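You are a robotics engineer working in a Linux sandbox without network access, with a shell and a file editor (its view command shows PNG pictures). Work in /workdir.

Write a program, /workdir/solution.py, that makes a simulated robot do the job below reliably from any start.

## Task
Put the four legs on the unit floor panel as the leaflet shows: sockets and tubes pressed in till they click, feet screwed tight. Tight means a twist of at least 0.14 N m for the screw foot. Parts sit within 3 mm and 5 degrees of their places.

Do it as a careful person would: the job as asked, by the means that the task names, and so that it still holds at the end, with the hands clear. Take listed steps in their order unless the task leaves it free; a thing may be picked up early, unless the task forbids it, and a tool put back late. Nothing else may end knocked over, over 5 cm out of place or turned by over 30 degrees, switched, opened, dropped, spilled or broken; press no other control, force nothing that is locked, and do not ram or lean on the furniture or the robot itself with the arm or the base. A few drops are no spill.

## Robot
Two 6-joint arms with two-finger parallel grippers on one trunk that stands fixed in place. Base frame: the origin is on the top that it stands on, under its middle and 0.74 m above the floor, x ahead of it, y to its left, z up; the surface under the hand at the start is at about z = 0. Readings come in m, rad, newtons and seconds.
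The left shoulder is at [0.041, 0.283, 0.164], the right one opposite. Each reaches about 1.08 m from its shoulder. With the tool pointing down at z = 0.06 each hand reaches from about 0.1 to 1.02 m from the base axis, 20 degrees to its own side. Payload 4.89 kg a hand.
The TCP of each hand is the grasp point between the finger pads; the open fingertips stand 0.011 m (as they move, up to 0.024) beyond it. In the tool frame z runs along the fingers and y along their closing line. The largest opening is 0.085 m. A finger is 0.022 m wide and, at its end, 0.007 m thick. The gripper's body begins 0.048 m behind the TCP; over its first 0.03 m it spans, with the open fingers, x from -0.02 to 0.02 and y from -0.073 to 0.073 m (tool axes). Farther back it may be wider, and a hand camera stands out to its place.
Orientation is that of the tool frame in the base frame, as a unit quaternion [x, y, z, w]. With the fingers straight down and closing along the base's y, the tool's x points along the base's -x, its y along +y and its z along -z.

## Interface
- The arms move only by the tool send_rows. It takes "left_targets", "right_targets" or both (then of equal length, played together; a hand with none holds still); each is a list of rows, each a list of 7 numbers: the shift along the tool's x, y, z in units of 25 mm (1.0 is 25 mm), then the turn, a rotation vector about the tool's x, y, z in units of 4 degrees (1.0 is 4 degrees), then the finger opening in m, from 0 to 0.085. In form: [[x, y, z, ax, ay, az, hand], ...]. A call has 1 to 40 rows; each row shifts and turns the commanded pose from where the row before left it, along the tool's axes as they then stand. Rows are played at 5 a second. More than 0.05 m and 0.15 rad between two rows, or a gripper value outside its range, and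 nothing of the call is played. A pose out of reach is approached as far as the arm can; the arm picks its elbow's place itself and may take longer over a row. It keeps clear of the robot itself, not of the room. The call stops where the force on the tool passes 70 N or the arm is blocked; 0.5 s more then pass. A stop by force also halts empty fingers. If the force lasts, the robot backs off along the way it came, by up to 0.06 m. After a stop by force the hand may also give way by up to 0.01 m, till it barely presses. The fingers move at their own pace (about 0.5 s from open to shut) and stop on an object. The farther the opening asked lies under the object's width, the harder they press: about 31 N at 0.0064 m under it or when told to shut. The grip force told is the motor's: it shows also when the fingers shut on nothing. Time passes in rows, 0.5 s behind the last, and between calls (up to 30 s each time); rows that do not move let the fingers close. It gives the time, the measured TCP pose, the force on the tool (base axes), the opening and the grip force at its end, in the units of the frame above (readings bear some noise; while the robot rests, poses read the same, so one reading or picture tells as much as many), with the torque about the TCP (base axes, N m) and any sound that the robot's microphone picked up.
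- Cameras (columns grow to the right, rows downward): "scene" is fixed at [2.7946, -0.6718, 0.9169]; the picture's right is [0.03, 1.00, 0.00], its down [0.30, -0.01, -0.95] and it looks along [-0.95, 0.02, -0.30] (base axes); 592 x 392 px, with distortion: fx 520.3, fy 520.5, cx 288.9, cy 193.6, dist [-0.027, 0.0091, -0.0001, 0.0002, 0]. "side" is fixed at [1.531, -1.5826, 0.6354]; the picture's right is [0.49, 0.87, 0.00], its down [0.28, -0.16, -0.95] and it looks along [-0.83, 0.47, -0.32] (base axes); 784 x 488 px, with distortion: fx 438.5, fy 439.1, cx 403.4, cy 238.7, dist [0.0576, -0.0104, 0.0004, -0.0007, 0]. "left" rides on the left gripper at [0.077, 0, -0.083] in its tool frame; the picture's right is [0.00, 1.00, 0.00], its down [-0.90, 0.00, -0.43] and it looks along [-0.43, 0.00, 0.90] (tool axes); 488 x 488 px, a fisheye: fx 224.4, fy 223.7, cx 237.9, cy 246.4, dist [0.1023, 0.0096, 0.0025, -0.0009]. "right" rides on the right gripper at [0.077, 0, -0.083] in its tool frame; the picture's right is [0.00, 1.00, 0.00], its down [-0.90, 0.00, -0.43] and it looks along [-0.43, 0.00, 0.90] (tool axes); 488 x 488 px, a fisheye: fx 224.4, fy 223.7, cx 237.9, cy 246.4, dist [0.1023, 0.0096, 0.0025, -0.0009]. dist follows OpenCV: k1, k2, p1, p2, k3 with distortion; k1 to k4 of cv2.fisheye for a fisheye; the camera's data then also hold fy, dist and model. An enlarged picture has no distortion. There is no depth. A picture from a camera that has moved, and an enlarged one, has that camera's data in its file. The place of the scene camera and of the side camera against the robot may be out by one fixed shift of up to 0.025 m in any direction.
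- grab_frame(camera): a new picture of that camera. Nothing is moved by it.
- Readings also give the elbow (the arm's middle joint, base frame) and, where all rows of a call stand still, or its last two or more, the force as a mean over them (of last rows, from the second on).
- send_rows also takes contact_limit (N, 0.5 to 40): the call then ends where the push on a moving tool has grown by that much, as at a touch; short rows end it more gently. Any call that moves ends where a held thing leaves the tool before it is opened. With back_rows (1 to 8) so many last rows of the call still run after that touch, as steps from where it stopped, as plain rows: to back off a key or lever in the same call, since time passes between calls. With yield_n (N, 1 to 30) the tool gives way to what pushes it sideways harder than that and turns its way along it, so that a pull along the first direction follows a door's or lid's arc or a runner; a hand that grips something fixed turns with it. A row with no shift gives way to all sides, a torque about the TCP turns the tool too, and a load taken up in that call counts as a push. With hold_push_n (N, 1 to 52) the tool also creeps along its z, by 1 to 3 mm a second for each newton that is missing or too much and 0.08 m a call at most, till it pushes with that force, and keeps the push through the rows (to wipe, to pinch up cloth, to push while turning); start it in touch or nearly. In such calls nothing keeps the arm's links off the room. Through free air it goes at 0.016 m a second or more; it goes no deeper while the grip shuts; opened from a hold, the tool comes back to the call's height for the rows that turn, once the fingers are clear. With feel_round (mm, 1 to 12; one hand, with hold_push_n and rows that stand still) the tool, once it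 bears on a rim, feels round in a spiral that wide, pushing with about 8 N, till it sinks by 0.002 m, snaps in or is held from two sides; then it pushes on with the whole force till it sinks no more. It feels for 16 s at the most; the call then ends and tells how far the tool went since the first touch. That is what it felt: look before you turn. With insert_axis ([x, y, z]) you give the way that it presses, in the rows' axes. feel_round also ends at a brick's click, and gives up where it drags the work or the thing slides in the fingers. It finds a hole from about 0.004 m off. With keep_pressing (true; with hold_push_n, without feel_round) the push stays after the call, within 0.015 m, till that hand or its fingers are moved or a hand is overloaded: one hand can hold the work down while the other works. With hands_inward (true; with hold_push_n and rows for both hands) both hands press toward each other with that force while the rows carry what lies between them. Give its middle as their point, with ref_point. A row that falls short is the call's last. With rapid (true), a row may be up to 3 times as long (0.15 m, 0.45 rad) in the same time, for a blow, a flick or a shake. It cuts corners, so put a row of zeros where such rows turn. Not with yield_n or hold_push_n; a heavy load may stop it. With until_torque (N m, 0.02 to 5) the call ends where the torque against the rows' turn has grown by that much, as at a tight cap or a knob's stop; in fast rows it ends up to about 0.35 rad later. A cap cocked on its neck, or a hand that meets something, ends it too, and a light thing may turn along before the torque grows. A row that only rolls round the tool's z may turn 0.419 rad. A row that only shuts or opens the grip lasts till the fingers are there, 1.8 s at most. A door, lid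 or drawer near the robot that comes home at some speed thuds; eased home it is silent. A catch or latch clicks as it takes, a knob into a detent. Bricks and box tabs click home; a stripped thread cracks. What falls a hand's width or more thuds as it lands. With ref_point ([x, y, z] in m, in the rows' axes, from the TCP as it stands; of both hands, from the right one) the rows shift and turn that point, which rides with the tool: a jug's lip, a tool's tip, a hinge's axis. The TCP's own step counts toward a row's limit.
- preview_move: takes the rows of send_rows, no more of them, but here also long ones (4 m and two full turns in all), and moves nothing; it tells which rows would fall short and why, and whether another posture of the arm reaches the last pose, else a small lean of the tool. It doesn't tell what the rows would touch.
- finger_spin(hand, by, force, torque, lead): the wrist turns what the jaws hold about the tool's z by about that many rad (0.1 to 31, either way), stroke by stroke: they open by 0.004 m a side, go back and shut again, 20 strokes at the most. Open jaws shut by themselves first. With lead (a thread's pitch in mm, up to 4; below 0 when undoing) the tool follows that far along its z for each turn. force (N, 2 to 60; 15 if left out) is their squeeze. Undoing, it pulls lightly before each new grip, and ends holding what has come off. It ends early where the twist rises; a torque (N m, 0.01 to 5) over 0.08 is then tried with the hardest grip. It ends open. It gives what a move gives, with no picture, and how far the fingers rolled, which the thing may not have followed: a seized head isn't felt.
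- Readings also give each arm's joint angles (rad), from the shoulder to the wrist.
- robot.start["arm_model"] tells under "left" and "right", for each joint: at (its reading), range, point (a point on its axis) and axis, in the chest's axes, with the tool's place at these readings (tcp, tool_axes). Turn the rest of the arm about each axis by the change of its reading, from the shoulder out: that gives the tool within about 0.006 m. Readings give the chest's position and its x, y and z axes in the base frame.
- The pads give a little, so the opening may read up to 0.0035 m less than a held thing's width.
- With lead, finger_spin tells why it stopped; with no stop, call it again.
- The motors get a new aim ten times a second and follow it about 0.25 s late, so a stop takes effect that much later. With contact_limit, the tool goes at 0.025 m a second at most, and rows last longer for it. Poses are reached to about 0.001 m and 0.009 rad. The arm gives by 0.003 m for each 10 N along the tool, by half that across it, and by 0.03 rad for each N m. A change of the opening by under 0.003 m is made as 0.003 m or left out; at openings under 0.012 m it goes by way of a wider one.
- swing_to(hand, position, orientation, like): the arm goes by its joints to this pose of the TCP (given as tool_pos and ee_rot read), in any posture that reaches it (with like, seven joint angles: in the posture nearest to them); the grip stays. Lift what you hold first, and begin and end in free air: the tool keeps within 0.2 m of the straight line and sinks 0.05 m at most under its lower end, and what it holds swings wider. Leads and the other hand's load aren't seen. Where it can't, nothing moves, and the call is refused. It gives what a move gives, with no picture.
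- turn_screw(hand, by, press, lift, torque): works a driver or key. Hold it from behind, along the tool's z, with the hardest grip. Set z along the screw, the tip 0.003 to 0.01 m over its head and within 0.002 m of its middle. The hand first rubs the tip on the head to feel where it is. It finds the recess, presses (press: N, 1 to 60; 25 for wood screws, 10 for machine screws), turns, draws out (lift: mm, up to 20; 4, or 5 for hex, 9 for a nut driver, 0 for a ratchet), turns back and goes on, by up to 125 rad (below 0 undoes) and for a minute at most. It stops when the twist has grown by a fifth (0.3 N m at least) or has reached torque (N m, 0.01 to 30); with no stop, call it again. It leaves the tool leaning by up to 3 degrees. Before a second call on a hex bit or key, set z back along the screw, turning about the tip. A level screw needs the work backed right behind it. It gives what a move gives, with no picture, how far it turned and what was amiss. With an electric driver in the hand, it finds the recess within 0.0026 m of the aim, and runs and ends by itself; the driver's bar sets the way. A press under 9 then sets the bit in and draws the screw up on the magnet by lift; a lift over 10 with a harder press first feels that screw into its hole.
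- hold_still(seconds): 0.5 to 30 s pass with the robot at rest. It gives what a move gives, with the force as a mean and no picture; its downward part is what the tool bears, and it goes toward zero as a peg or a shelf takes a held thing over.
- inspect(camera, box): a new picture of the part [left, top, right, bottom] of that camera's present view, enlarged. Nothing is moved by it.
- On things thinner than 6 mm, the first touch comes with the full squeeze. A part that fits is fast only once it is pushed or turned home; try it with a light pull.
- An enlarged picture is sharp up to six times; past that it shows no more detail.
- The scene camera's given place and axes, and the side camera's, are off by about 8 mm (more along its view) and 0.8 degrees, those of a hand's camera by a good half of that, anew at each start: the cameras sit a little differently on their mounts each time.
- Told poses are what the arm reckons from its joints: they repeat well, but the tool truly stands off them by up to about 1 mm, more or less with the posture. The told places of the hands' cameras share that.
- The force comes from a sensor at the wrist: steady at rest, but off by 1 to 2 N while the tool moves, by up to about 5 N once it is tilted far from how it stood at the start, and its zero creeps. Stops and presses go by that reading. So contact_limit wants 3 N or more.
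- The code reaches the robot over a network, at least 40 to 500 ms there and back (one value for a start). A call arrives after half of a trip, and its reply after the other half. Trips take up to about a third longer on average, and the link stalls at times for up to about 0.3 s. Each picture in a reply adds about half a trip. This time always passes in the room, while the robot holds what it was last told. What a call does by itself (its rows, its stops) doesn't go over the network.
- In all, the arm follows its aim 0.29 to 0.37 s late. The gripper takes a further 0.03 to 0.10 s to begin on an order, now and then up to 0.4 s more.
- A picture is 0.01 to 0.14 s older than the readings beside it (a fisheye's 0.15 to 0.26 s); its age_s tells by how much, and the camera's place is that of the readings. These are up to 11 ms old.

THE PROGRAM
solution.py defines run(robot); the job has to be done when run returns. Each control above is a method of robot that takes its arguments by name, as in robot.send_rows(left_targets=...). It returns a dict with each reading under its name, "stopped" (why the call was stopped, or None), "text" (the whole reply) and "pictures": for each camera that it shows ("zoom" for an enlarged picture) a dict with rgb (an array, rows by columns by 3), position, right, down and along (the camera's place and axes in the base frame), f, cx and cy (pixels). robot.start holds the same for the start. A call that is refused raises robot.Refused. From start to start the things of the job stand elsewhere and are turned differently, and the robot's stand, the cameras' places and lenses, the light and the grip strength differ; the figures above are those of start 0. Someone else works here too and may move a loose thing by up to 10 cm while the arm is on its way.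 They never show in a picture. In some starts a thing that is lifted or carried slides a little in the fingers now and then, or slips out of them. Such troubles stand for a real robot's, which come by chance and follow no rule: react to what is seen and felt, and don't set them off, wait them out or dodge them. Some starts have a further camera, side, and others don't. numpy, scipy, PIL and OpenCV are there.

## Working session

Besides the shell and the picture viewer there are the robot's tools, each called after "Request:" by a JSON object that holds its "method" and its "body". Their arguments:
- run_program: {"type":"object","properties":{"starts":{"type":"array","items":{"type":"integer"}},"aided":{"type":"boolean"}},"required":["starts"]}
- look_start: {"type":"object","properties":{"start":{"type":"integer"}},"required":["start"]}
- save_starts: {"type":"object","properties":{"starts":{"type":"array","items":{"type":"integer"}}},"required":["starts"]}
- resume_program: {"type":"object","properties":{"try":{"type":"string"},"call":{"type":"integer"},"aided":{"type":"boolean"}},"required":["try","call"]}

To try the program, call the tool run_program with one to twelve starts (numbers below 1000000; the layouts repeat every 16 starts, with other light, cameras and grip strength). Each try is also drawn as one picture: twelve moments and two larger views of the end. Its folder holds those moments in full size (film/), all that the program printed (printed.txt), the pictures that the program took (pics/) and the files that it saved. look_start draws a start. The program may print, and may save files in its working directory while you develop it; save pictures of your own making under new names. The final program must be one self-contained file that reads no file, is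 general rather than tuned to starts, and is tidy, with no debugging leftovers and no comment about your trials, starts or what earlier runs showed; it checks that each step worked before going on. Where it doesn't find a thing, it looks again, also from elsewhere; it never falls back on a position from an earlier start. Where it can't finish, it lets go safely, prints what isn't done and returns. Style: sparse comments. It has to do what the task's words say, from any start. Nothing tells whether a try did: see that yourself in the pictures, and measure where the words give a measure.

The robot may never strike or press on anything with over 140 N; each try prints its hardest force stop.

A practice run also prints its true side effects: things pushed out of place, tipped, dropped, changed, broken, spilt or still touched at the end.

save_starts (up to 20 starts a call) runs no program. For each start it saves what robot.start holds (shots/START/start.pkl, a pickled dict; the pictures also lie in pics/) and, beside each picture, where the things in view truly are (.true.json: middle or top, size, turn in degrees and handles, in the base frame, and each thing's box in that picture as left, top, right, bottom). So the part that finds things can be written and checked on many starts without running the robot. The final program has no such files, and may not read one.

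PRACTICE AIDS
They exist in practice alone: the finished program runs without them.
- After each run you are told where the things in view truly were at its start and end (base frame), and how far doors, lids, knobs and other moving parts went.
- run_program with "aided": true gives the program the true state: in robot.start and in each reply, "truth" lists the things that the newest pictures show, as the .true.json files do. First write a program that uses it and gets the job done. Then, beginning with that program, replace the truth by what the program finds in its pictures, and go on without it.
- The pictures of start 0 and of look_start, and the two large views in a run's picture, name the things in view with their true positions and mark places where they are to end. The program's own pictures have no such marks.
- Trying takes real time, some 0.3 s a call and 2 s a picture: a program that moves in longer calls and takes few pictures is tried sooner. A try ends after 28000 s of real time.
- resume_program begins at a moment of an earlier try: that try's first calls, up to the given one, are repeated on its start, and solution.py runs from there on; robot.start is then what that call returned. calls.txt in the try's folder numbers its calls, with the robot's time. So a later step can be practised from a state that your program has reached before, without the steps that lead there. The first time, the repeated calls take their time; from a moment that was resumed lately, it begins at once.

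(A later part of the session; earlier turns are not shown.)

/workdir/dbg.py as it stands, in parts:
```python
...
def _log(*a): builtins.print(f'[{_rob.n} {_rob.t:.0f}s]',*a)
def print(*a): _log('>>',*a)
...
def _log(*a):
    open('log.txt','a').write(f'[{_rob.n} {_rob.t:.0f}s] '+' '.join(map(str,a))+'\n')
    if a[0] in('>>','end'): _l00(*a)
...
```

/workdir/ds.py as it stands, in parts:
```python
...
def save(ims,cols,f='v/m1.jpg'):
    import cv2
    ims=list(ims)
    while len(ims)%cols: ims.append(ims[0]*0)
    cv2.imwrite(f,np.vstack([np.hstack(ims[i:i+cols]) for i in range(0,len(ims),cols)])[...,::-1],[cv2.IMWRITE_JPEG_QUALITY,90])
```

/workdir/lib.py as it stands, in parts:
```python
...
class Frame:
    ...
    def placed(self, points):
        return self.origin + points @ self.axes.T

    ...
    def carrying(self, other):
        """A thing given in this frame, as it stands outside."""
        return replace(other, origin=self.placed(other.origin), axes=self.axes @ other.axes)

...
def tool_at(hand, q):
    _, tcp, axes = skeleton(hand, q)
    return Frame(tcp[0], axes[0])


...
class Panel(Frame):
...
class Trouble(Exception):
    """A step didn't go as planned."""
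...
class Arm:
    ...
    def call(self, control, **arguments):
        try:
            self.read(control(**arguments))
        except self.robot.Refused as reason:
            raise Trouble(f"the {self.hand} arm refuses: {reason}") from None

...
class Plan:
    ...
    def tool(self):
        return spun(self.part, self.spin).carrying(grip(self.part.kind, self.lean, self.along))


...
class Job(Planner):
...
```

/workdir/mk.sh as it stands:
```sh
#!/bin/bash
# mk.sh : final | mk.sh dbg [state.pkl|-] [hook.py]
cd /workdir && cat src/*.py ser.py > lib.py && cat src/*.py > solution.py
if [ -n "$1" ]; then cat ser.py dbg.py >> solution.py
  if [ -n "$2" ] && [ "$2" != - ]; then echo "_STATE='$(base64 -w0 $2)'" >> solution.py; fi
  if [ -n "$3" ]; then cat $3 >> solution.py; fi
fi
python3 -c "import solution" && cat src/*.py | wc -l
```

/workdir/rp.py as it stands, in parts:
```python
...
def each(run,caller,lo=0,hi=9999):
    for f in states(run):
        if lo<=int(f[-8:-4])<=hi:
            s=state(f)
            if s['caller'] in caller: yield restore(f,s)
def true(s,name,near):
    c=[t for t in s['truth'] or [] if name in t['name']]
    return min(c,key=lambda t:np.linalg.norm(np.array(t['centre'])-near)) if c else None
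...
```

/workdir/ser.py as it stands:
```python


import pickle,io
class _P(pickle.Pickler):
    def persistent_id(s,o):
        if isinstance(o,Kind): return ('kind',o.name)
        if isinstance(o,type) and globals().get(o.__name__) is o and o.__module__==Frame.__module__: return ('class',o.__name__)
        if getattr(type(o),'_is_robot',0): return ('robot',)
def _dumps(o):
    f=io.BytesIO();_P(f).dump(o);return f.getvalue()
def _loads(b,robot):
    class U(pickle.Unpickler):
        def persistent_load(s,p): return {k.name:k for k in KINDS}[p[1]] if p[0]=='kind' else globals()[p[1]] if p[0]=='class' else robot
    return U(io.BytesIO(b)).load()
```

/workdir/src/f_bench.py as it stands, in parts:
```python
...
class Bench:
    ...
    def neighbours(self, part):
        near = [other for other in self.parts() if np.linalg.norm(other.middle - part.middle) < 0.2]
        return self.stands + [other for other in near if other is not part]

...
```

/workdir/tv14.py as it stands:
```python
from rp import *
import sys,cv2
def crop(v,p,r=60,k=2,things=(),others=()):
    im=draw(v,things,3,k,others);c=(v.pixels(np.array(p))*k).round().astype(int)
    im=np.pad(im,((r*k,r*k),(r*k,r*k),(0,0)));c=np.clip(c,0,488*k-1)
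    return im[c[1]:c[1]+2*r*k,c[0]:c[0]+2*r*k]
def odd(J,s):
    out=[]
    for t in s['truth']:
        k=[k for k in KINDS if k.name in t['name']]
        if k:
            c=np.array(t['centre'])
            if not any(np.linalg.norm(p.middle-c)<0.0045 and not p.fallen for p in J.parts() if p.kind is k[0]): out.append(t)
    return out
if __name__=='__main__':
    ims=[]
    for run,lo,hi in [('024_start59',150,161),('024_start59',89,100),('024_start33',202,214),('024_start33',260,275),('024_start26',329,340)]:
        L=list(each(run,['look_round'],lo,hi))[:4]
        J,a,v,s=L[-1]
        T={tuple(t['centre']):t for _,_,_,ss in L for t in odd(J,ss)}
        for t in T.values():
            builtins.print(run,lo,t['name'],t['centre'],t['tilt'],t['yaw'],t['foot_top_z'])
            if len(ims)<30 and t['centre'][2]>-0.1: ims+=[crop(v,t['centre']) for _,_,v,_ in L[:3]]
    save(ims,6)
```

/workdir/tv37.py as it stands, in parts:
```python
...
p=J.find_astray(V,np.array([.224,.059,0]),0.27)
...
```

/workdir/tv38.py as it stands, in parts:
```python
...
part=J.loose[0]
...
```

```bash
cd /workdir && cat > h10.py <<'E'
# test hook: drop parts on purpose, shortly before they arrive over their hole
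_P_DROP={'socket':0.15,'tube':0.4,'foot':0.9};_drop={'at':None};_rng=None
_pk=Job.pick
def _pick(s,p):
    global _rng,_job
    _job=s
    if _rng is None: _rng=np.random.default_rng(int(abs(s.arms[0].mount[0])*1e7))
    _drop['at']=None
    if not p.part.fallen and _rng.random()<_P_DROP[p.part.kind.name]: _drop['at']=_rng.uniform(0.03,0.075)
    _pk(s,p)
Job.pick=_pick
_fo=Arm.follow
def _follow(s,path,**o):
    if s.held and _drop['at'] is not None and not o and not np.isnan(path).any():
        mids=np.array([tool_at(s.hand,q).carrying(s.held).middle for q in path])
        d=cdist(mids[:,:2],_job.panel.placed(Panel.holes)[:,:2]).min(1)
        near=np.flatnonzero(d[1:37]<_drop['at'])
        if len(near):
            k=int(near[0])+1;_drop['at']=None
            if k>1: _fo(s,path[:k+1])
            _log('>> DROP',s.held.kind.name,s.tool.carrying(s.held).middle)
            s.call(s.robot.send_rows,**{s.hand+'_targets':[[0,0,0,0,0,0,min(s.width+0.02,.085)]]*2})
            name,s.held=s.held.kind.name,None
            raise Trouble(f'the {name} has left')
    _fo(s,path,**o)
Arm.follow=_follow
Job.screw=lambda s,h:s.tight.add(h)
E
./mk.sh dbg - h10.py
```

```text
1681
```

Request:
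{"method": "run_program", "body": {"starts": [188,190,192,193,194,196], "aided": true}}

```text
start 188: the program ran to its end; ended at 976 s after 421 calls; force stops 0; side effects: none; picture: runs/053_start188/film.png
truly, at the start (base frame, m): unit floor panel middle [0.507, -0.05, 0.009], turned 137.0 degrees; leg socket middle [0.695, -0.338, 0.032], turned 132.0 degrees; leg tube middle [0.836, -0.211, 0.059], turned 132.0 degrees; screw foot middle [0.284, 0.081, 0.037], turned 136.0 degrees; leg socket middle [0.628, -0.264, 0.032], turned 132.0 degrees; leg tube middle [0.416, 0.218, 0.059], turned 136.0 degrees; screw foot middle [0.212, 0.151, 0.037], turned 136.0 degrees; leg socket middle [0.764, -0.276, 0.032], turned 132.0 degrees; leg tube middle [0.77, -0.137, 0.059], turned 132.0 degrees; screw foot middle [0.348, 0.148, 0.037], turned 136.0 degrees; leg socket middle [0.697, -0.202, 0.032], turned 132.0 degrees; leg tube middle [0.344, 0.287, 0.059], turned 136.0 degrees; screw foot middle [0.276, 0.217, 0.037], turned 136.0 degrees; unit floor leaflet middle [0.263, -0.3, 0.133], turned 140.0 degrees; unit floor parts board middle [0.318, 0.188, 0.023], turned 136.0 degrees
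truly, at the end (base frame, m): unit floor panel middle [0.507, -0.05, 0.009], turned 137.0 degrees; leg socket middle [0.508, -0.181, 0.027], turned 133.0 degrees; leg tube middle [0.836, -0.211, 0.059], turned 132.0 degrees; screw foot middle [0.276, 0.071, 0.037], turned 134.0 degrees; leg socket middle [0.376, -0.059, 0.027], turned 132.0 degrees; leg tube middle [0.376, -0.059, 0.074], turned 107.0 degrees; screw foot middle [0.206, 0.143, 0.037], turned 134.0 degrees; leg socket middle [0.637, -0.042, 0.027], turned 149.0 degrees; leg tube middle [0.77, -0.137, 0.059], turned 132.0 degrees; screw foot middle [0.342, 0.135, 0.037], turned 134.0 degrees; leg socket middle [0.505, 0.08, 0.027], turned 147.0 degrees; leg tube middle [0.425, 0.126, 0.029], turned 46.0 degrees; screw foot middle [0.273, 0.207, 0.037], turned 134.0 degrees
[145 314s] >> the tube has left
[234 550s] >> the tube has left
[266 632s] >> the fingers met something on their way to the tube
[285 673s] >> the fingers met something on their way to the tube
[304 714s] >> the fingers met something on their way to the tube
[323 756s] >> the fingers met something on their way to the tube
[342 799s] >> the fingers met something on their way to the tube
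[361 840s] >> the fingers met something on their way to the tube
[380 882s] >> the fingers met something on their way to the tube
[399 925s] >> the fingers met something on their way to the tube
[418 967s] >> the fingers met something on their way to the tube
[421 976s] >> ['legs without their tube: 3', 'legs without their foot: 4', 'feet not tight: 4']
[421 976s] end

start 190: the program ran to its end; ended at 1156 s after 496 calls; force stops 0; side effects: none; picture: runs/053_start190/film.png
truly, at the start (base frame, m): unit floor panel middle [0.55, -0.099, 0.009], turned 126.0 degrees; leg socket middle [0.731, -0.444, 0.032], turned 134.0 degrees; leg tube middle [0.869, -0.313, 0.059], turned 134.0 degrees; screw foot middle [0.294, -0.003, 0.037], turned 138.0 degrees; leg socket middle [0.662, -0.371, 0.032], turned 134.0 degrees; leg tube middle [0.422, 0.137, 0.059], turned 138.0 degrees; screw foot middle [0.221, 0.064, 0.037], turned 138.0 degrees; leg socket middle [0.798, -0.38, 0.032], turned 134.0 degrees; leg tube middle [0.799, -0.24, 0.059], turned 134.0 degrees; screw foot middle [0.356, 0.065, 0.037], turned 138.0 degrees; leg socket middle [0.729, -0.308, 0.032], turned 134.0 degrees; leg tube middle [0.348, 0.205, 0.059], turned 138.0 degrees; screw foot middle [0.282, 0.132, 0.037], turned 138.0 degrees; unit floor leaflet middle [0.286, -0.357, 0.133], turned 121.0 degrees; unit floor parts board middle [0.769, -0.339, 0.013], turned 134.0 degrees; unit floor parts board middle [0.325, 0.104, 0.023], turned 138.0 degrees
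truly, at the end (base frame, m): unit floor panel middle [0.547, -0.098, 0.009], turned 125.0 degrees; leg socket middle [0.521, -0.227, 0.027], turned 165.0 degrees; leg tube middle [0.676, -0.117, 0.074], turned 149.0 degrees; screw foot middle [0.416, -0.08, 0.128], turned 123.0 degrees; leg socket middle [0.416, -0.08, 0.027], turned 164.0 degrees; leg tube middle [0.571, 0.03, 0.074], turned 152.0 degrees; screw foot middle [0.521, -0.227, 0.128], turned 74.0 degrees; leg socket middle [0.676, -0.117, 0.027], turned 148.0 degrees; leg tube middle [0.521, -0.227, 0.074], turned 133.0 degrees; screw foot middle [0.571, 0.03, 0.128], turned 123.0 degrees; leg socket middle [0.571, 0.03, 0.027], turned 163.0 degrees; leg tube middle [0.416, -0.08, 0.074], turned 107.0 degrees; screw foot middle [0.676, -0.117, 0.128], turned -178.0 degrees
truly, parts that move: brown spares box left lid wing turns from 90 (shut) to 0 (open) degrees: 0 at the start, 0 to 0 on the way, 0 at the end; brown spares box tuck flap turns from 90 (shut) to 0 (open) degrees: -0 at the start, -0 to -0 on the way, -0 at the end
[155 363s] >> the socket has left
[208 484s] >> the tube has left
[317 720s] >> the foot has left
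[349 803s] >> the foot has left the right hand
[414 956s] >> the foot has left
[496 1156s] >> done
[496 1156s] end

start 192: the program ran to its end; ended at 1780 s after 678 calls; force stops 0; side effects: none; picture: runs/053_start192/film.png
truly, at the start (base frame, m): unit floor panel middle [0.522, -0.13, 0.009], turned 129.0 degrees; leg socket middle [0.732, -0.463, 0.032], turned 126.0 degrees; leg tube middle [0.886, -0.353, 0.059], turned 126.0 degrees; screw foot middle [0.293, -0.011, 0.037], turned 135.0 degrees; leg socket middle [0.673, -0.382, 0.032], turned 126.0 degrees; leg tube middle [0.428, 0.124, 0.059], turned 135.0 degrees; screw foot middle [0.223, 0.06, 0.037], turned 135.0 degrees; leg socket middle [0.806, -0.41, 0.032], turned 126.0 degrees; leg tube middle [0.828, -0.271, 0.059], turned 126.0 degrees; screw foot middle [0.359, 0.054, 0.037], turned 135.0 degrees; leg socket middle [0.748, -0.328, 0.032], turned 126.0 degrees; leg tube middle [0.357, 0.194, 0.059], turned 135.0 degrees; screw foot middle [0.288, 0.125, 0.037], turned 135.0 degrees; unit floor leaflet middle [0.298, -0.334, 0.133], turned 142.0 degrees; unit floor parts board middle [0.329, 0.095, 0.023], turned 135.0 degrees
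truly, at the end (base frame, m): unit floor panel middle [0.526, -0.131, 0.009], turned 130.0 degrees; leg socket middle [0.51, -0.262, 0.027], turned 142.0 degrees; leg tube middle [0.656, -0.14, 0.074], turned 141.0 degrees; screw foot middle [0.395, -0.123, 0.128], turned 108.0 degrees; leg socket middle [0.395, -0.123, 0.027], turned 156.0 degrees; leg tube middle [0.541, -0.002, 0.074], turned 120.0 degrees; screw foot middle [0.656, -0.14, 0.128], turned 129.0 degrees; leg socket middle [0.656, -0.14, 0.027], turned 157.0 degrees; leg tube middle [0.51, -0.262, 0.074], turned 6.0 degrees; screw foot middle [0.541, -0.002, 0.128], turned 120.0 degrees; leg socket middle [0.541, -0.002, 0.027], turned 156.0 degrees; leg tube middle [0.395, -0.123, 0.074], turned 110.0 degrees; screw foot middle [0.51, -0.262, 0.128], turned 65.0 degrees
truly, parts that move: brown spares box tuck flap turns from 90 (shut) to 0 (open) degrees: -0 at the start, -0 to -0 on the way, -0 at the end; brown spares box left lid wing turns from 90 (shut) to 0 (open) degrees: 0 at the start, 0 to 0 on the way, 0 at the end
[194 485s] >> the tube has left
[229 578s] >> the tube has left the right hand
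[282 715s] >> the tube has left
[351 890s] >> the tube doesn't go in
[370 937s] >> the tube has left the right hand
[439 1120s] >> the foot has left
[555 1446s] >> the foot has left
[606 1581s] >> the foot has left
[678 1780s] >> done
[678 1780s] end

start 193: the program ran to its end; ended at 1318 s after 520 calls; force stops 0; side effects: none; picture: runs/053_start193/film.png
truly, at the start (base frame, m): unit floor panel middle [0.496, -0.081, 0.009], turned 130.0 degrees; leg socket middle [0.716, -0.357, 0.032], turned 133.0 degrees; leg tube middle [0.856, -0.229, 0.059], turned 133.0 degrees; screw foot middle [0.293, 0.06, 0.037], turned 135.0 degrees; leg socket middle [0.649, -0.284, 0.032], turned 133.0 degrees; leg tube middle [0.428, 0.194, 0.059], turned 135.0 degrees; screw foot middle [0.223, 0.131, 0.037], turned 135.0 degrees; leg socket middle [0.784, -0.295, 0.032], turned 133.0 degrees; leg tube middle [0.789, -0.155, 0.059], turned 133.0 degrees; screw foot middle [0.359, 0.125, 0.037], turned 135.0 degrees; leg socket middle [0.716, -0.221, 0.032], turned 133.0 degrees; leg tube middle [0.357, 0.265, 0.059], turned 135.0 degrees; screw foot middle [0.288, 0.196, 0.037], turned 135.0 degrees; unit floor parts board middle [0.756, -0.253, 0.013], turned 133.0 degrees; unit floor leaflet middle [0.315, -0.345, 0.133], turned 122.0 degrees; unit floor parts board middle [0.329, 0.166, 0.023], turned 135.0 degrees
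truly, at the end (base frame, m): unit floor panel middle [0.494, -0.076, 0.009], turned 129.0 degrees; leg socket middle [0.475, -0.206, 0.027], turned 131.0 degrees; leg tube middle [0.623, -0.088, 0.074], turned 147.0 degrees; screw foot middle [0.623, -0.088, 0.128], turned -43.0 degrees; leg socket middle [0.363, -0.066, 0.027], turned 161.0 degrees; leg tube middle [0.511, 0.053, 0.074], turned 114.0 degrees; screw foot middle [0.475, -0.206, 0.128], turned -155.0 degrees; leg socket middle [0.623, -0.088, 0.027], turned 128.0 degrees; leg tube middle [0.475, -0.206, 0.074], turned 128.0 degrees; screw foot middle [0.363, -0.066, 0.128], turned 151.0 degrees; leg socket middle [0.511, 0.053, 0.027], turned 160.0 degrees; leg tube middle [0.363, -0.066, 0.074], turned 93.0 degrees; screw foot middle [0.511, 0.053, 0.128], turned 133.0 degrees
truly, parts that move: brown spares box left lid wing turns from 90 (shut) to 0 (open) degrees: 0 at the start, 0 to 0 on the way, 0 at the end; brown spares box tuck flap turns from 90 (shut) to 0 (open) degrees: -0 at the start, -0 to -0 on the way, -0 at the end
[131 303s] >> the socket has left
[217 518s] >> the tube has left
[325 800s] >> the foot has left
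[378 950s] >> the foot has left
[427 1077s] >> the foot has left
[477 1202s] >> the foot has left
[520 1318s] >> done
[520 1318s] end

start 194: the program ran to its end; ended at 1852 s after 696 calls; force stops 0; side effects: none; picture: runs/053_start194/film.png
truly, at the start (base frame, m): unit floor panel middle [0.502, -0.163, 0.009], turned 147.0 degrees; leg socket middle [0.731, -0.441, 0.032], turned 132.0 degrees; leg tube middle [0.871, -0.313, 0.059], turned 132.0 degrees; screw foot middle [0.293, -0.011, 0.037], turned 135.0 degrees; leg socket middle [0.664, -0.367, 0.032], turned 132.0 degrees; leg tube middle [0.428, 0.124, 0.059], turned 135.0 degrees; screw foot middle [0.223, 0.06, 0.037], turned 135.0 degrees; leg socket middle [0.799, -0.379, 0.032], turned 132.0 degrees; leg tube middle [0.804, -0.239, 0.059], turned 132.0 degrees; screw foot middle [0.359, 0.054, 0.037], turned 135.0 degrees; leg socket middle [0.732, -0.305, 0.032], turned 132.0 degrees; leg tube middle [0.357, 0.194, 0.059], turned 135.0 degrees; screw foot middle [0.288, 0.125, 0.037], turned 135.0 degrees; unit floor leaflet middle [0.332, -0.453, 0.133], turned 133.0 degrees; unit floor parts board middle [0.771, -0.337, 0.013], turned 132.0 degrees; unit floor parts board middle [0.329, 0.095, 0.023], turned 135.0 degrees
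truly, at the end (base frame, m): unit floor panel middle [0.502, -0.165, 0.009], turned 147.0 degrees; leg socket middle [0.526, -0.295, 0.027], turned 147.0 degrees; leg tube middle [0.526, -0.295, 0.074], turned 133.0 degrees; screw foot middle [0.526, -0.295, 0.128], turned 38.0 degrees; leg socket middle [0.374, -0.197, 0.027], turned 162.0 degrees; leg tube middle [0.477, -0.038, 0.074], turned 119.0 degrees; screw foot middle [0.374, -0.197, 0.128], turned 138.0 degrees; leg socket middle [0.629, -0.135, 0.027], turned 148.0 degrees; leg tube middle [0.629, -0.135, 0.074], turned 148.0 degrees; screw foot middle [0.629, -0.135, 0.128], turned -37.0 degrees; leg socket middle [0.477, -0.038, 0.027], turned 163.0 degrees; leg tube middle [0.374, -0.197, 0.074], turned 72.0 degrees; screw foot middle [0.477, -0.038, 0.128], turned 160.0 degrees
truly, parts that move: brown spares box left lid wing turns from 90 (shut) to 0 (open) degrees: 0 at the start, 0 to 0 on the way, 0 at the end; brown spares box tuck flap turns from 90 (shut) to 0 (open) degrees: -0 at the start, -0 to -0 on the way, -0 at the end
[212 516s] >> the tube has left
[316 792s] >> the foot has left
[356 920s] >> the foot doesn't go in
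[414 1088s] >> the foot doesn't go in
[476 1270s] >> the foot doesn't go in
[577 1549s] >> the foot has left
[628 1676s] >> the foot has left
[696 1852s] >> done
[696 1852s] end

start 196: the program ran to its end; ended at 1612 s after 586 calls; force stops 0; side effects: none; picture: runs/053_start196/film.png
truly, at the start (base frame, m): unit floor panel middle [0.55, -0.032, 0.009], turned 133.0 degrees; leg socket middle [0.74, -0.376, 0.032], turned 133.0 degrees; leg tube middle [0.878, -0.246, 0.059], turned 133.0 degrees; screw foot middle [0.286, 0.068, 0.037], turned 133.0 degrees; leg socket middle [0.671, -0.304, 0.032], turned 133.0 degrees; leg tube middle [0.425, 0.197, 0.059], turned 133.0 degrees; screw foot middle [0.218, 0.141, 0.037], turned 133.0 degrees; leg socket middle [0.807, -0.313, 0.032], turned 133.0 degrees; leg tube middle [0.809, -0.173, 0.059], turned 133.0 degrees; screw foot middle [0.353, 0.131, 0.037], turned 133.0 degrees; leg socket middle [0.738, -0.241, 0.032], turned 133.0 degrees; leg tube middle [0.357, 0.271, 0.059], turned 133.0 degrees; screw foot middle [0.285, 0.204, 0.037], turned 133.0 degrees; unit floor parts board middle [0.778, -0.271, 0.013], turned 133.0 degrees; unit floor leaflet middle [0.297, -0.318, 0.133], turned 120.0 degrees; unit floor parts board middle [0.325, 0.173, 0.023], turned 133.0 degrees
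truly, at the end (base frame, m): unit floor panel middle [0.544, -0.029, 0.009], turned 132.0 degrees; leg socket middle [0.534, -0.16, 0.027], turned 161.0 degrees; leg tube middle [0.534, -0.16, 0.074], turned 52.0 degrees; screw foot middle [0.413, -0.027, 0.128], turned 124.0 degrees; leg socket middle [0.413, -0.027, 0.027], turned 163.0 degrees; leg tube middle [0.413, -0.027, 0.074], turned 99.0 degrees; screw foot middle [0.675, -0.033, 0.128], turned 35.0 degrees; leg socket middle [0.675, -0.033, 0.027], turned 147.0 degrees; leg tube middle [0.675, -0.033, 0.074], turned 132.0 degrees; screw foot middle [0.554, 0.101, 0.128], turned 62.0 degrees; leg socket middle [0.554, 0.101, 0.027], turned 160.0 degrees; leg tube middle [0.554, 0.101, 0.074], turned 117.0 degrees; screw foot middle [0.534, -0.16, 0.128], turned 34.0 degrees
truly, parts that move: brown spares box left lid wing turns from 90 (shut) to 0 (open) degrees: 0 at the start, 0 to 0 on the way, 0 at the end; brown spares box tuck flap turns from 90 (shut) to 0 (open) degrees: -0 at the start, -0 to -0 on the way, -0 at the end
[115 287s] >> the socket has left the right hand
[149 386s] >> the socket has left the right hand
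[270 696s] >> the tube has left
[323 843s] >> the foot has left
[416 1127s] >> the foot has left
[466 1263s] >> the foot has left
[540 1465s] >> the foot has left the left hand
[586 1612s] >> done
[586 1612s] end
```

```bash
cd /workdir; awk -F'[][ ]' '$2>=230' runs/053_start188/log.txt | grep -v follow_stands | sed -E 's/array//g; s/ +/ /g' | cut -c1-170 | head -n 40; cat > tv35.py <<'E'
from tv14 import *
run='053_start188'
L=list(each(run,['look_round','pick'],246,266))
J=L[-1][0];V=[l[2] for l in L];s=L[-1][3]
p=[p for p in J.loose if p.fallen][0]
builtins.print(p.middle,p.axes[:,2],true(s,'tube',p.middle))
save([crop(v,p.middle,80,2,[p],J.neighbours(p)) for v in V],3)
E
python3 tv35.py | cut -c1-300
```

```text
[233 548s] >> DROP tube [0.4931 0.0951 0.1647]
[234 550s] >> the tube has left
[236 554s] l cont=10 p=[0.4943 0.0951 0.2375] F=[ 2. -1. -1.2] Tz=0.03 w=0.0731 
[236 554s] survey [0.4943 0.0951 0. ]
[248 575s] find_astray 4 [0.49 0.1 ] [0, 1, 0] ('tube', ([0.429, 0.13 , 0.028]), ([ 0.58, -0.81, 0.11]), 248, 'err [-1.3 0.2 -1. ] tilt 96')
[261 607s] find_astray 8 [0.43 0.13] [0, 1, 0] ('tube', ([0.429, 0.13 , 0.029]), ([-0.57, 0.81, -0.13]), 356, 'err [-1.3 0.5 -0.1] tilt 96')
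[261 607s] pick tube [0.4287 0.1305 0.0289] left spin 210 lean -60 hole 1 cost 4.57
[266 632s] l cont=6 p=[0.4204 0.1704 0.0523] F=[0.7 0.3 0.6] Tz=-0.05 w=0.0432 the force on the tool changed by as 
[266 632s] >> the fingers met something on their way to the tube
[268 636s] l cont=10 p=[0.42 0.1708 0.1028] F=[ 0.7 -0.3 -1. ] Tz=-0.07 w=0.0655 
[268 636s] survey [0.42 0.1708 0. ]
[280 657s] pick tube [0.4282 0.1294 0.0289] left spin 210 lean -60 hole 1 cost 7.55
[285 673s] l cont=6 p=[0.4199 0.1693 0.0528] F=[ 0.3 -1. 1.4] Tz=0.09 w=0.0439 the force on the tool changed by as 
[285 673s] >> the fingers met something on their way to the tube
[287 677s] l cont=10 p=[0.4193 0.1696 0.1025] F=[ 0.4 -1. -1. ] Tz=-0.04 w=0.0655 
[287 677s] survey [0.4193 0.1696 0. ]
[299 698s] pick tube [0.4282 0.1293 0.0289] left spin 210 lean -60 hole 1 cost 10.55
[304 714s] l cont=6 p=[0.4202 0.1688 0.0523] F=[ 0.6 -1.1 -0.5] Tz=-0.02 w=0.0437 the force on the tool changed by as 
[304 714s] >> the fingers met something on their way to the tube
[306 719s] l cont=10 p=[0.4203 0.1692 0.103 ] F=[ 0.5 -0.6 -0.7] Tz=-0.05 w=0.0655 
[306 719s] survey [0.4203 0.1692 0. ]
[318 740s] pick tube [0.4278 0.1292 0.0289] left spin 210 lean -60 hole 1 cost 13.54
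[323 756s] l cont=6 p=[0.419 0.1684 0.0529] F=[0.5 0.7 0.6] Tz=0.04 w=0.0432 the force on the tool changed by as 
[323 756s] >> the fingers met something on their way to the tube
[325 761s] l cont=10 p=[0.4191 0.1689 0.1025] F=[ 0.3 -0.4 -1. ] Tz=-0.03 w=0.0651 
[325 761s] survey [0.4191 0.1689 0. ]
[337 782s] pick tube [0.4277 0.1291 0.0289] left spin 210 lean -60 hole 1 cost 16.53
[342 799s] l cont=6 p=[0.4193 0.1686 0.0524] F=[ 0.3 -0.7 0.3] Tz=0.03 w=0.0437 the force on the tool changed by as 
[342 799s] >> the fingers met something on their way to the tube
[344 803s] l cont=10 p=[0.4194 0.169 0.1022] F=[ 0.3 0. -0.4] Tz=-0.02 w=0.0655 
[344 803s] survey [0.4194 0.169 0. ]
[356 824s] pick tube [0.4274 0.1288 0.0289] left spin 210 lean -60 hole 1 cost 19.49
[361 840s] l cont=6 p=[0.4193 0.1683 0.052 ] F=[ 0.4 0.9 -0.5] Tz=-0.01 w=0.0437 the force on the tool changed by as 
[361 840s] >> the fingers met something on their way to the tube
[363 845s] l cont=10 p=[0.4194 0.1687 0.1026] F=[ 0. -0.6 -1.1] Tz=0.01 w=0.0665 
[363 845s] survey [0.4194 0.1687 0. ]
[375 866s] pick tube [0.4271 0.1286 0.0289] left spin 210 lean -60 hole 1 cost 22.43
[380 882s] l cont=6 p=[0.419 0.1679 0.052 ] F=[ 0.9 1. -0.2] Tz=-0.02 w=0.0432 the force on the tool changed by as 
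[380 882s] >> the fingers met something on their way to the tube
[382 887s] l cont=10 p=[0.419 0.1681 0.1022] F=[-0.3 0.1 -1.8] Tz=0.04 w=0.0655 
[0.429 0.13  0.029] [-0.572  0.81  -0.127] {'name': 'leg tube', 'centre': [0.43, 0.13, 0.029], 'size': [0.032, 0.03, 0.1], 'yaw': 39.0, 'tilt': 96, 'foot_top_z': [0.002, 0.055]}
```

View /workdir/v/m1.jpg

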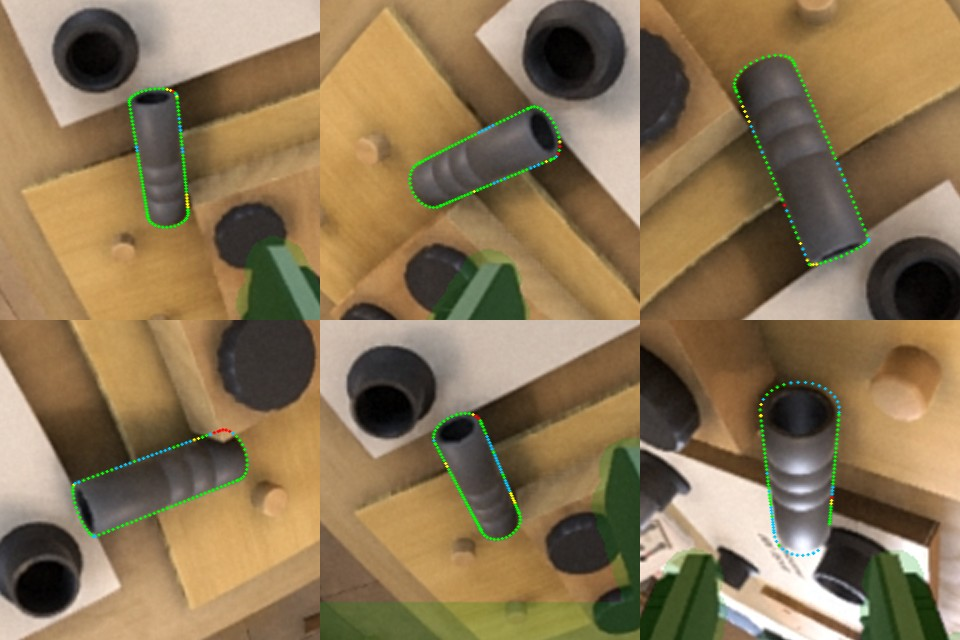

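```bash
cd /workdir && awk -F'[][ ]' '$2>=314 && $2<=570' runs/053_start194/log.txt | grep -v follow_stands | sed -E 's/array//g; s/ +/ /g' | cut -c1-170 | head -n 70
```

```text
[315 791s] >> DROP foot [ 0.3622 -0.169 0.1955]
[316 792s] >> the foot has left
[317 794s] survey [ 0.3623 -0.1688 0. ]
[329 816s] find_astray 4 [ 0.36 -0.17] [0, 0, 1] ('foot', ([ 0.35 , -0.05 , 0.045]), ([-0.45, 0.58, -0.68]), 217, 'err [ 0.3 -0.3 0.4] tilt 129')
[341 849s] find_astray 8 [ 0.35 -0.05] [0, 0, 1] ('foot', ([ 0.335, -0.03 , 0.024]), ([ 0.48, -0.62, 0.62]), 196, 'err [-15.3 19.8 -21.1] tilt 129')
[341 849s] pick foot [ 0.3347 -0.0302 0.0239] left spin 0 lean 25 hole 3 cost 1.37
[351 889s] hold err [ 0.7 -0.8 -32. ] tilt 178 
[353 898s] l cont=5 p=[ 0.5238 -0.2917 0.1511] F=[-0.4 0. 1.1] Tz=0.01 w=0.0532 the force on the tool changed by as 
[354 900s] l hold=8 p=[ 0.5239 -0.2918 0.151 ] F=[-0.9 1. 7.1] Tz=0.0 w=0.0532 
[355 917s] l hold=8 feel=4 p=[ 0.5233 -0.2917 0.151 ] F=[ 1.8 -2.2 8.7] Tz=-0.04 w=0.0532 ['left : [-0.0007, 0.0, 0.0]']
[356 920s] >> the foot doesn't go in
[356 920s] survey [ 0.522 -0.2901 0. ]
[368 943s] find_astray 4 [ 0.52 -0.29] [0, 0, 1] None
[381 975s] find_astray 4 [ 0.5 -0.3] [0, 0, 1] None
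[393 1006s] find_astray 4 [0.5 0. ] [0, 0, 1] ('foot', ([0.224, 0.059, 0.037]), ([0., 0., 1.]), 155, 'err [ 1. -1.3 0. ] tilt 0')
[406 1039s] find_astray 8 [0.22 0.06] [0, 0, 1] ('foot', ([0.223, 0.059, 0.036]), ([0., 0., 1.]), 237, 'err [ 0.3 -0.9 -0.6] tilt 0')
[409 1057s] hold err [ 0.7 -0.5 -32.5] tilt 178 
[411 1066s] l cont=5 p=[ 0.5231 -0.2931 0.1513] F=[0.5 0.4 2.1] Tz=-0.02 w=0.0532 the force on the tool changed by as 
[412 1068s] l hold=8 p=[ 0.5231 -0.2931 0.1512] F=[0.4 1. 7. ] Tz=-0.03 w=0.0532 
[413 1085s] l hold=8 feel=4 p=[ 0.5223 -0.2933 0.1511] F=[ 2.9 -1.3 9.2] Tz=-0.05 w=0.0532 ['left : [-0.0011, -0.0001, 0.0]']
[414 1088s] >> the foot doesn't go in
[414 1088s] survey [ 0.5224 -0.2932 0. ]
[426 1112s] find_astray 4 [ 0.52 -0.29] [0, 0, 1] None
[439 1143s] find_astray 4 [ 0.5 -0.3] [0, 0, 1] None
[451 1174s] find_astray 4 [0.5 0. ] [0, 0, 1] ('foot', ([0.224, 0.059, 0.037]), ([0., 0., 1.]), 163, 'err [ 0.8 -1. -0.1] tilt 0')
[464 1207s] find_astray 8 [0.22 0.06] [0, 0, 1] ('foot', ([0.223, 0.059, 0.036]), ([0., 0., 1.]), 254, 'err [ 0.2 -0.8 -0.5] tilt 0')
[467 1225s] hold err [ 0.8 0.2 -32.1] tilt 179 
[469 1234s] l cont=5 p=[ 0.5223 -0.2938 0.1512] F=[0.4 0.1 1.2] Tz=0.0 w=0.0532 the force on the tool changed by as 
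[470 1236s] l hold=8 p=[ 0.5223 -0.2938 0.1511] F=[0.5 0.4 7.5] Tz=0.01 w=0.0532 
[471 1253s] l hold=8 feel=4 p=[ 0.5222 -0.2934 0.1511] F=[-2.8 -0.5 9.2] Tz=0.01 w=0.0532 ['left : [-0.0001, 0.0004, -0.0001]']
[472 1256s] lay [ 0.3347 -0.0302 0.0239] [ 0.48 -0.62 0.62]
[474 1266s] l cont=4 p=[ 0.3488 -0.05 0.049 ] F=[1.1 0.1 0.9] Tz=0.07 w=0.0532 the force on the tool changed by as 
[476 1270s] >> the foot doesn't go in
[478 1274s] l cont=10 p=[ 0.3676 -0.0743 0.1624] F=[ 0.9 0.9 -0.5] Tz=0.07 w=0.0852 
[478 1274s] survey [ 0.3676 -0.0743 0. ]
[490 1296s] find_astray 4 [ 0.37 -0.07] [0, 0, 1] ('foot', ([ 0.35 , -0.051, 0.045]), ([-0.47, 0.57, -0.67]), 200, 'err [ 0.5 -0.1 0. ] tilt 129')
[502 1331s] find_astray 8 [ 0.35 -0.05] [0, 0, 1] ('foot', ([ 0.349, -0.051, 0.045]), ([-0.47, 0.57, -0.67]), 288, 'err [ 0.4 -0. 0.3] tilt 129')
[502 1331s] pick foot [ 0.3494 -0.051 0.0453] left spin 165 lean -120 hole 0 cost 0.14
[509 1371s] lay [ 0.5025 -0.1659 0.0435] [0.17 0.98 0. ]
[511 1378s] l cont=4 p=[ 0.5031 -0.1643 0.0543] F=[1.3 0.5 2.5] Tz=0.08 w=0.0532 the force on the tool changed by as 
[515 1386s] l cont=10 p=[ 0.4977 -0.1989 0.164 ] F=[1.1 0.3 0.3] Tz=0.07 w=0.0852 
[515 1386s] survey [ 0.4977 -0.1989 0. ]
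[527 1407s] find_astray 4 [ 0.5 -0.2] [0, 0, 1] ('foot', ([ 0.495, -0.18 , 0.035]), ([0.07, 0.88, 0.47]), 67, 'err [ 0.1 -1.6 -1.8] tilt 63')
[539 1440s] find_astray 8 [ 0.5 -0.18] [0, 0, 1] ('foot', ([ 0.495, -0.18 , 0.037]), ([0.07, 0.89, 0.46]), 116, 'err [ 0.1 -1.9 -0.2] tilt 63')
[539 1440s] pick foot [0.2232 0.0592 0.0365] left spin 315 lean -0 hole 2 cost 0.38
[549 1481s] hold err [ 0.5 -0.3 -0.7] tilt 0 
[551 1489s] l cont=5 p=[ 0.3753 -0.1962 0.1593] F=[0.8 0.2 0.4] Tz=0.02 w=0.054 the force on the tool changed by as 
[553 1492s] pick foot [ 0.4951 -0.1799 0.0368] left spin 15 lean 35 hole 3 cost 1.95
[563 1518s] hold err [ 0.3 -0.1 -0.7] tilt 2 
[565 1525s] l cont=5 p=[ 0.5194 -0.2925 0.1609] F=[0.9 0.8 1.8] Tz=-0.05 w=0.0532 the force on the tool changed by as 
[567 1528s] pick foot [0.289 0.1237 0.037 ] left spin 330 lean -0 hole 1 cost 0.13
```

```bash
cd /workdir && awk -F'[][ ]' '$2>=310 && $2<=400' runs/053_start192/log.txt | grep -v follow_stands | sed -E 's/array//g; s/ +/ /g' | cut -c1-170 | head -n 40; grep -h nudge runs/053*/log.txt | cut -c1-200
```

```text
[321 811s] find_astray 8 [ 0.41 -0.03] [0, 1, 0] ('tube', ([ 0.413, -0.028, 0.018]), ([-0.77, -0.64, -0.08]), 236, 'err [ 0.6 -1.5 2.4] tilt 90')
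[321 811s] pick tube [ 0.4126 -0.0275 0.0184] right spin 345 lean 45 hole 2 cost 3.28
[327 839s] r cont=6 p=[ 0.4339 -0.0036 0.0387] F=[-1.6 -0.1 3.4] Tz=0.17 w=0.0428 the force on the tool changed by as 
[332 849s] hold err [-2.3 1.5 0.9] tilt 5 
[334 857s] r cont=5 p=[ 0.3719 -0.1181 0.1322] F=[ 1.3 -0.6 -1.8] Tz=0.06 w=0.0316 the force on the tool changed by as 
[335 859s] r hold=8 p=[ 0.3722 -0.1171 0.1315] F=[1.7 1. 7.4] Tz=0.06 w=0.0316 
[336 867s] r hold=8 feel=4 p=[ 0.3743 -0.1185 0.119 ] F=[-1.6 -0.3 -2.3] Tz=0.08 w=0.028 it sank and bears again, or is held ['right : [0.0021, -0.0014, -0.0125]']
[337 870s] r hold=24 p=[ 0.3718 -0.1176 0.1116] F=[-9. -1. 19.7] Tz=0.01 w=0.0268 
[338 872s] r hold=32 p=[ 0.3702 -0.117 0.0992] F=[-12.8 -0.5 21.4] Tz=0.0 w=0.0272 
[351 890s] >> the tube doesn't go in
[352 894s] r cont=10 p=[ 0.3725 -0.1189 0.2515] F=[ 0.6 0. -4.3] Tz=-0.03 w=0.0272 
[352 894s] survey [ 0.3725 -0.1189 0. ]
[367 925s] hold err [-11.7 2.8 -21.2] tilt 10 
[369 934s] r cont=5 p=[ 0.3757 -0.1195 0.1123] F=[ 0.7 -0.5 -2.2] Tz=0.03 w=0.0264 the force on the tool changed by as 
[370 937s] r hold=24 p=[ 0.3737 -0.1197 0.1012] F=[ 0.6 -0.9 -2.7] Tz=0.05 w=0.0 the held thing left the tool; the co 
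[370 937s] >> the tube has left the right hand
[372 942s] r cont=10 p=[ 0.3733 -0.1194 0.1513] F=[ 0.2 -0.3 -3. ] Tz=0.0 w=0.022 
[372 942s] survey [ 0.3733 -0.1194 0. ]
[385 969s] find_astray 4 [ 0.37 -0.12] [0, 1, 0] ('tube', ([ 0.487, -0.111, 0.033]), ([-0.92, 0.39, 0.04]), 138, 'err [ 0.3 -0.6 0.2] tilt 90')
[397 1003s] find_astray 8 [ 0.49 -0.11] [0, 1, 0] None
[397 1003s] pick tube [ 0.4872 -0.1104 0.0327] right spin 0 lean 45 hole 2 cost 3.13
```

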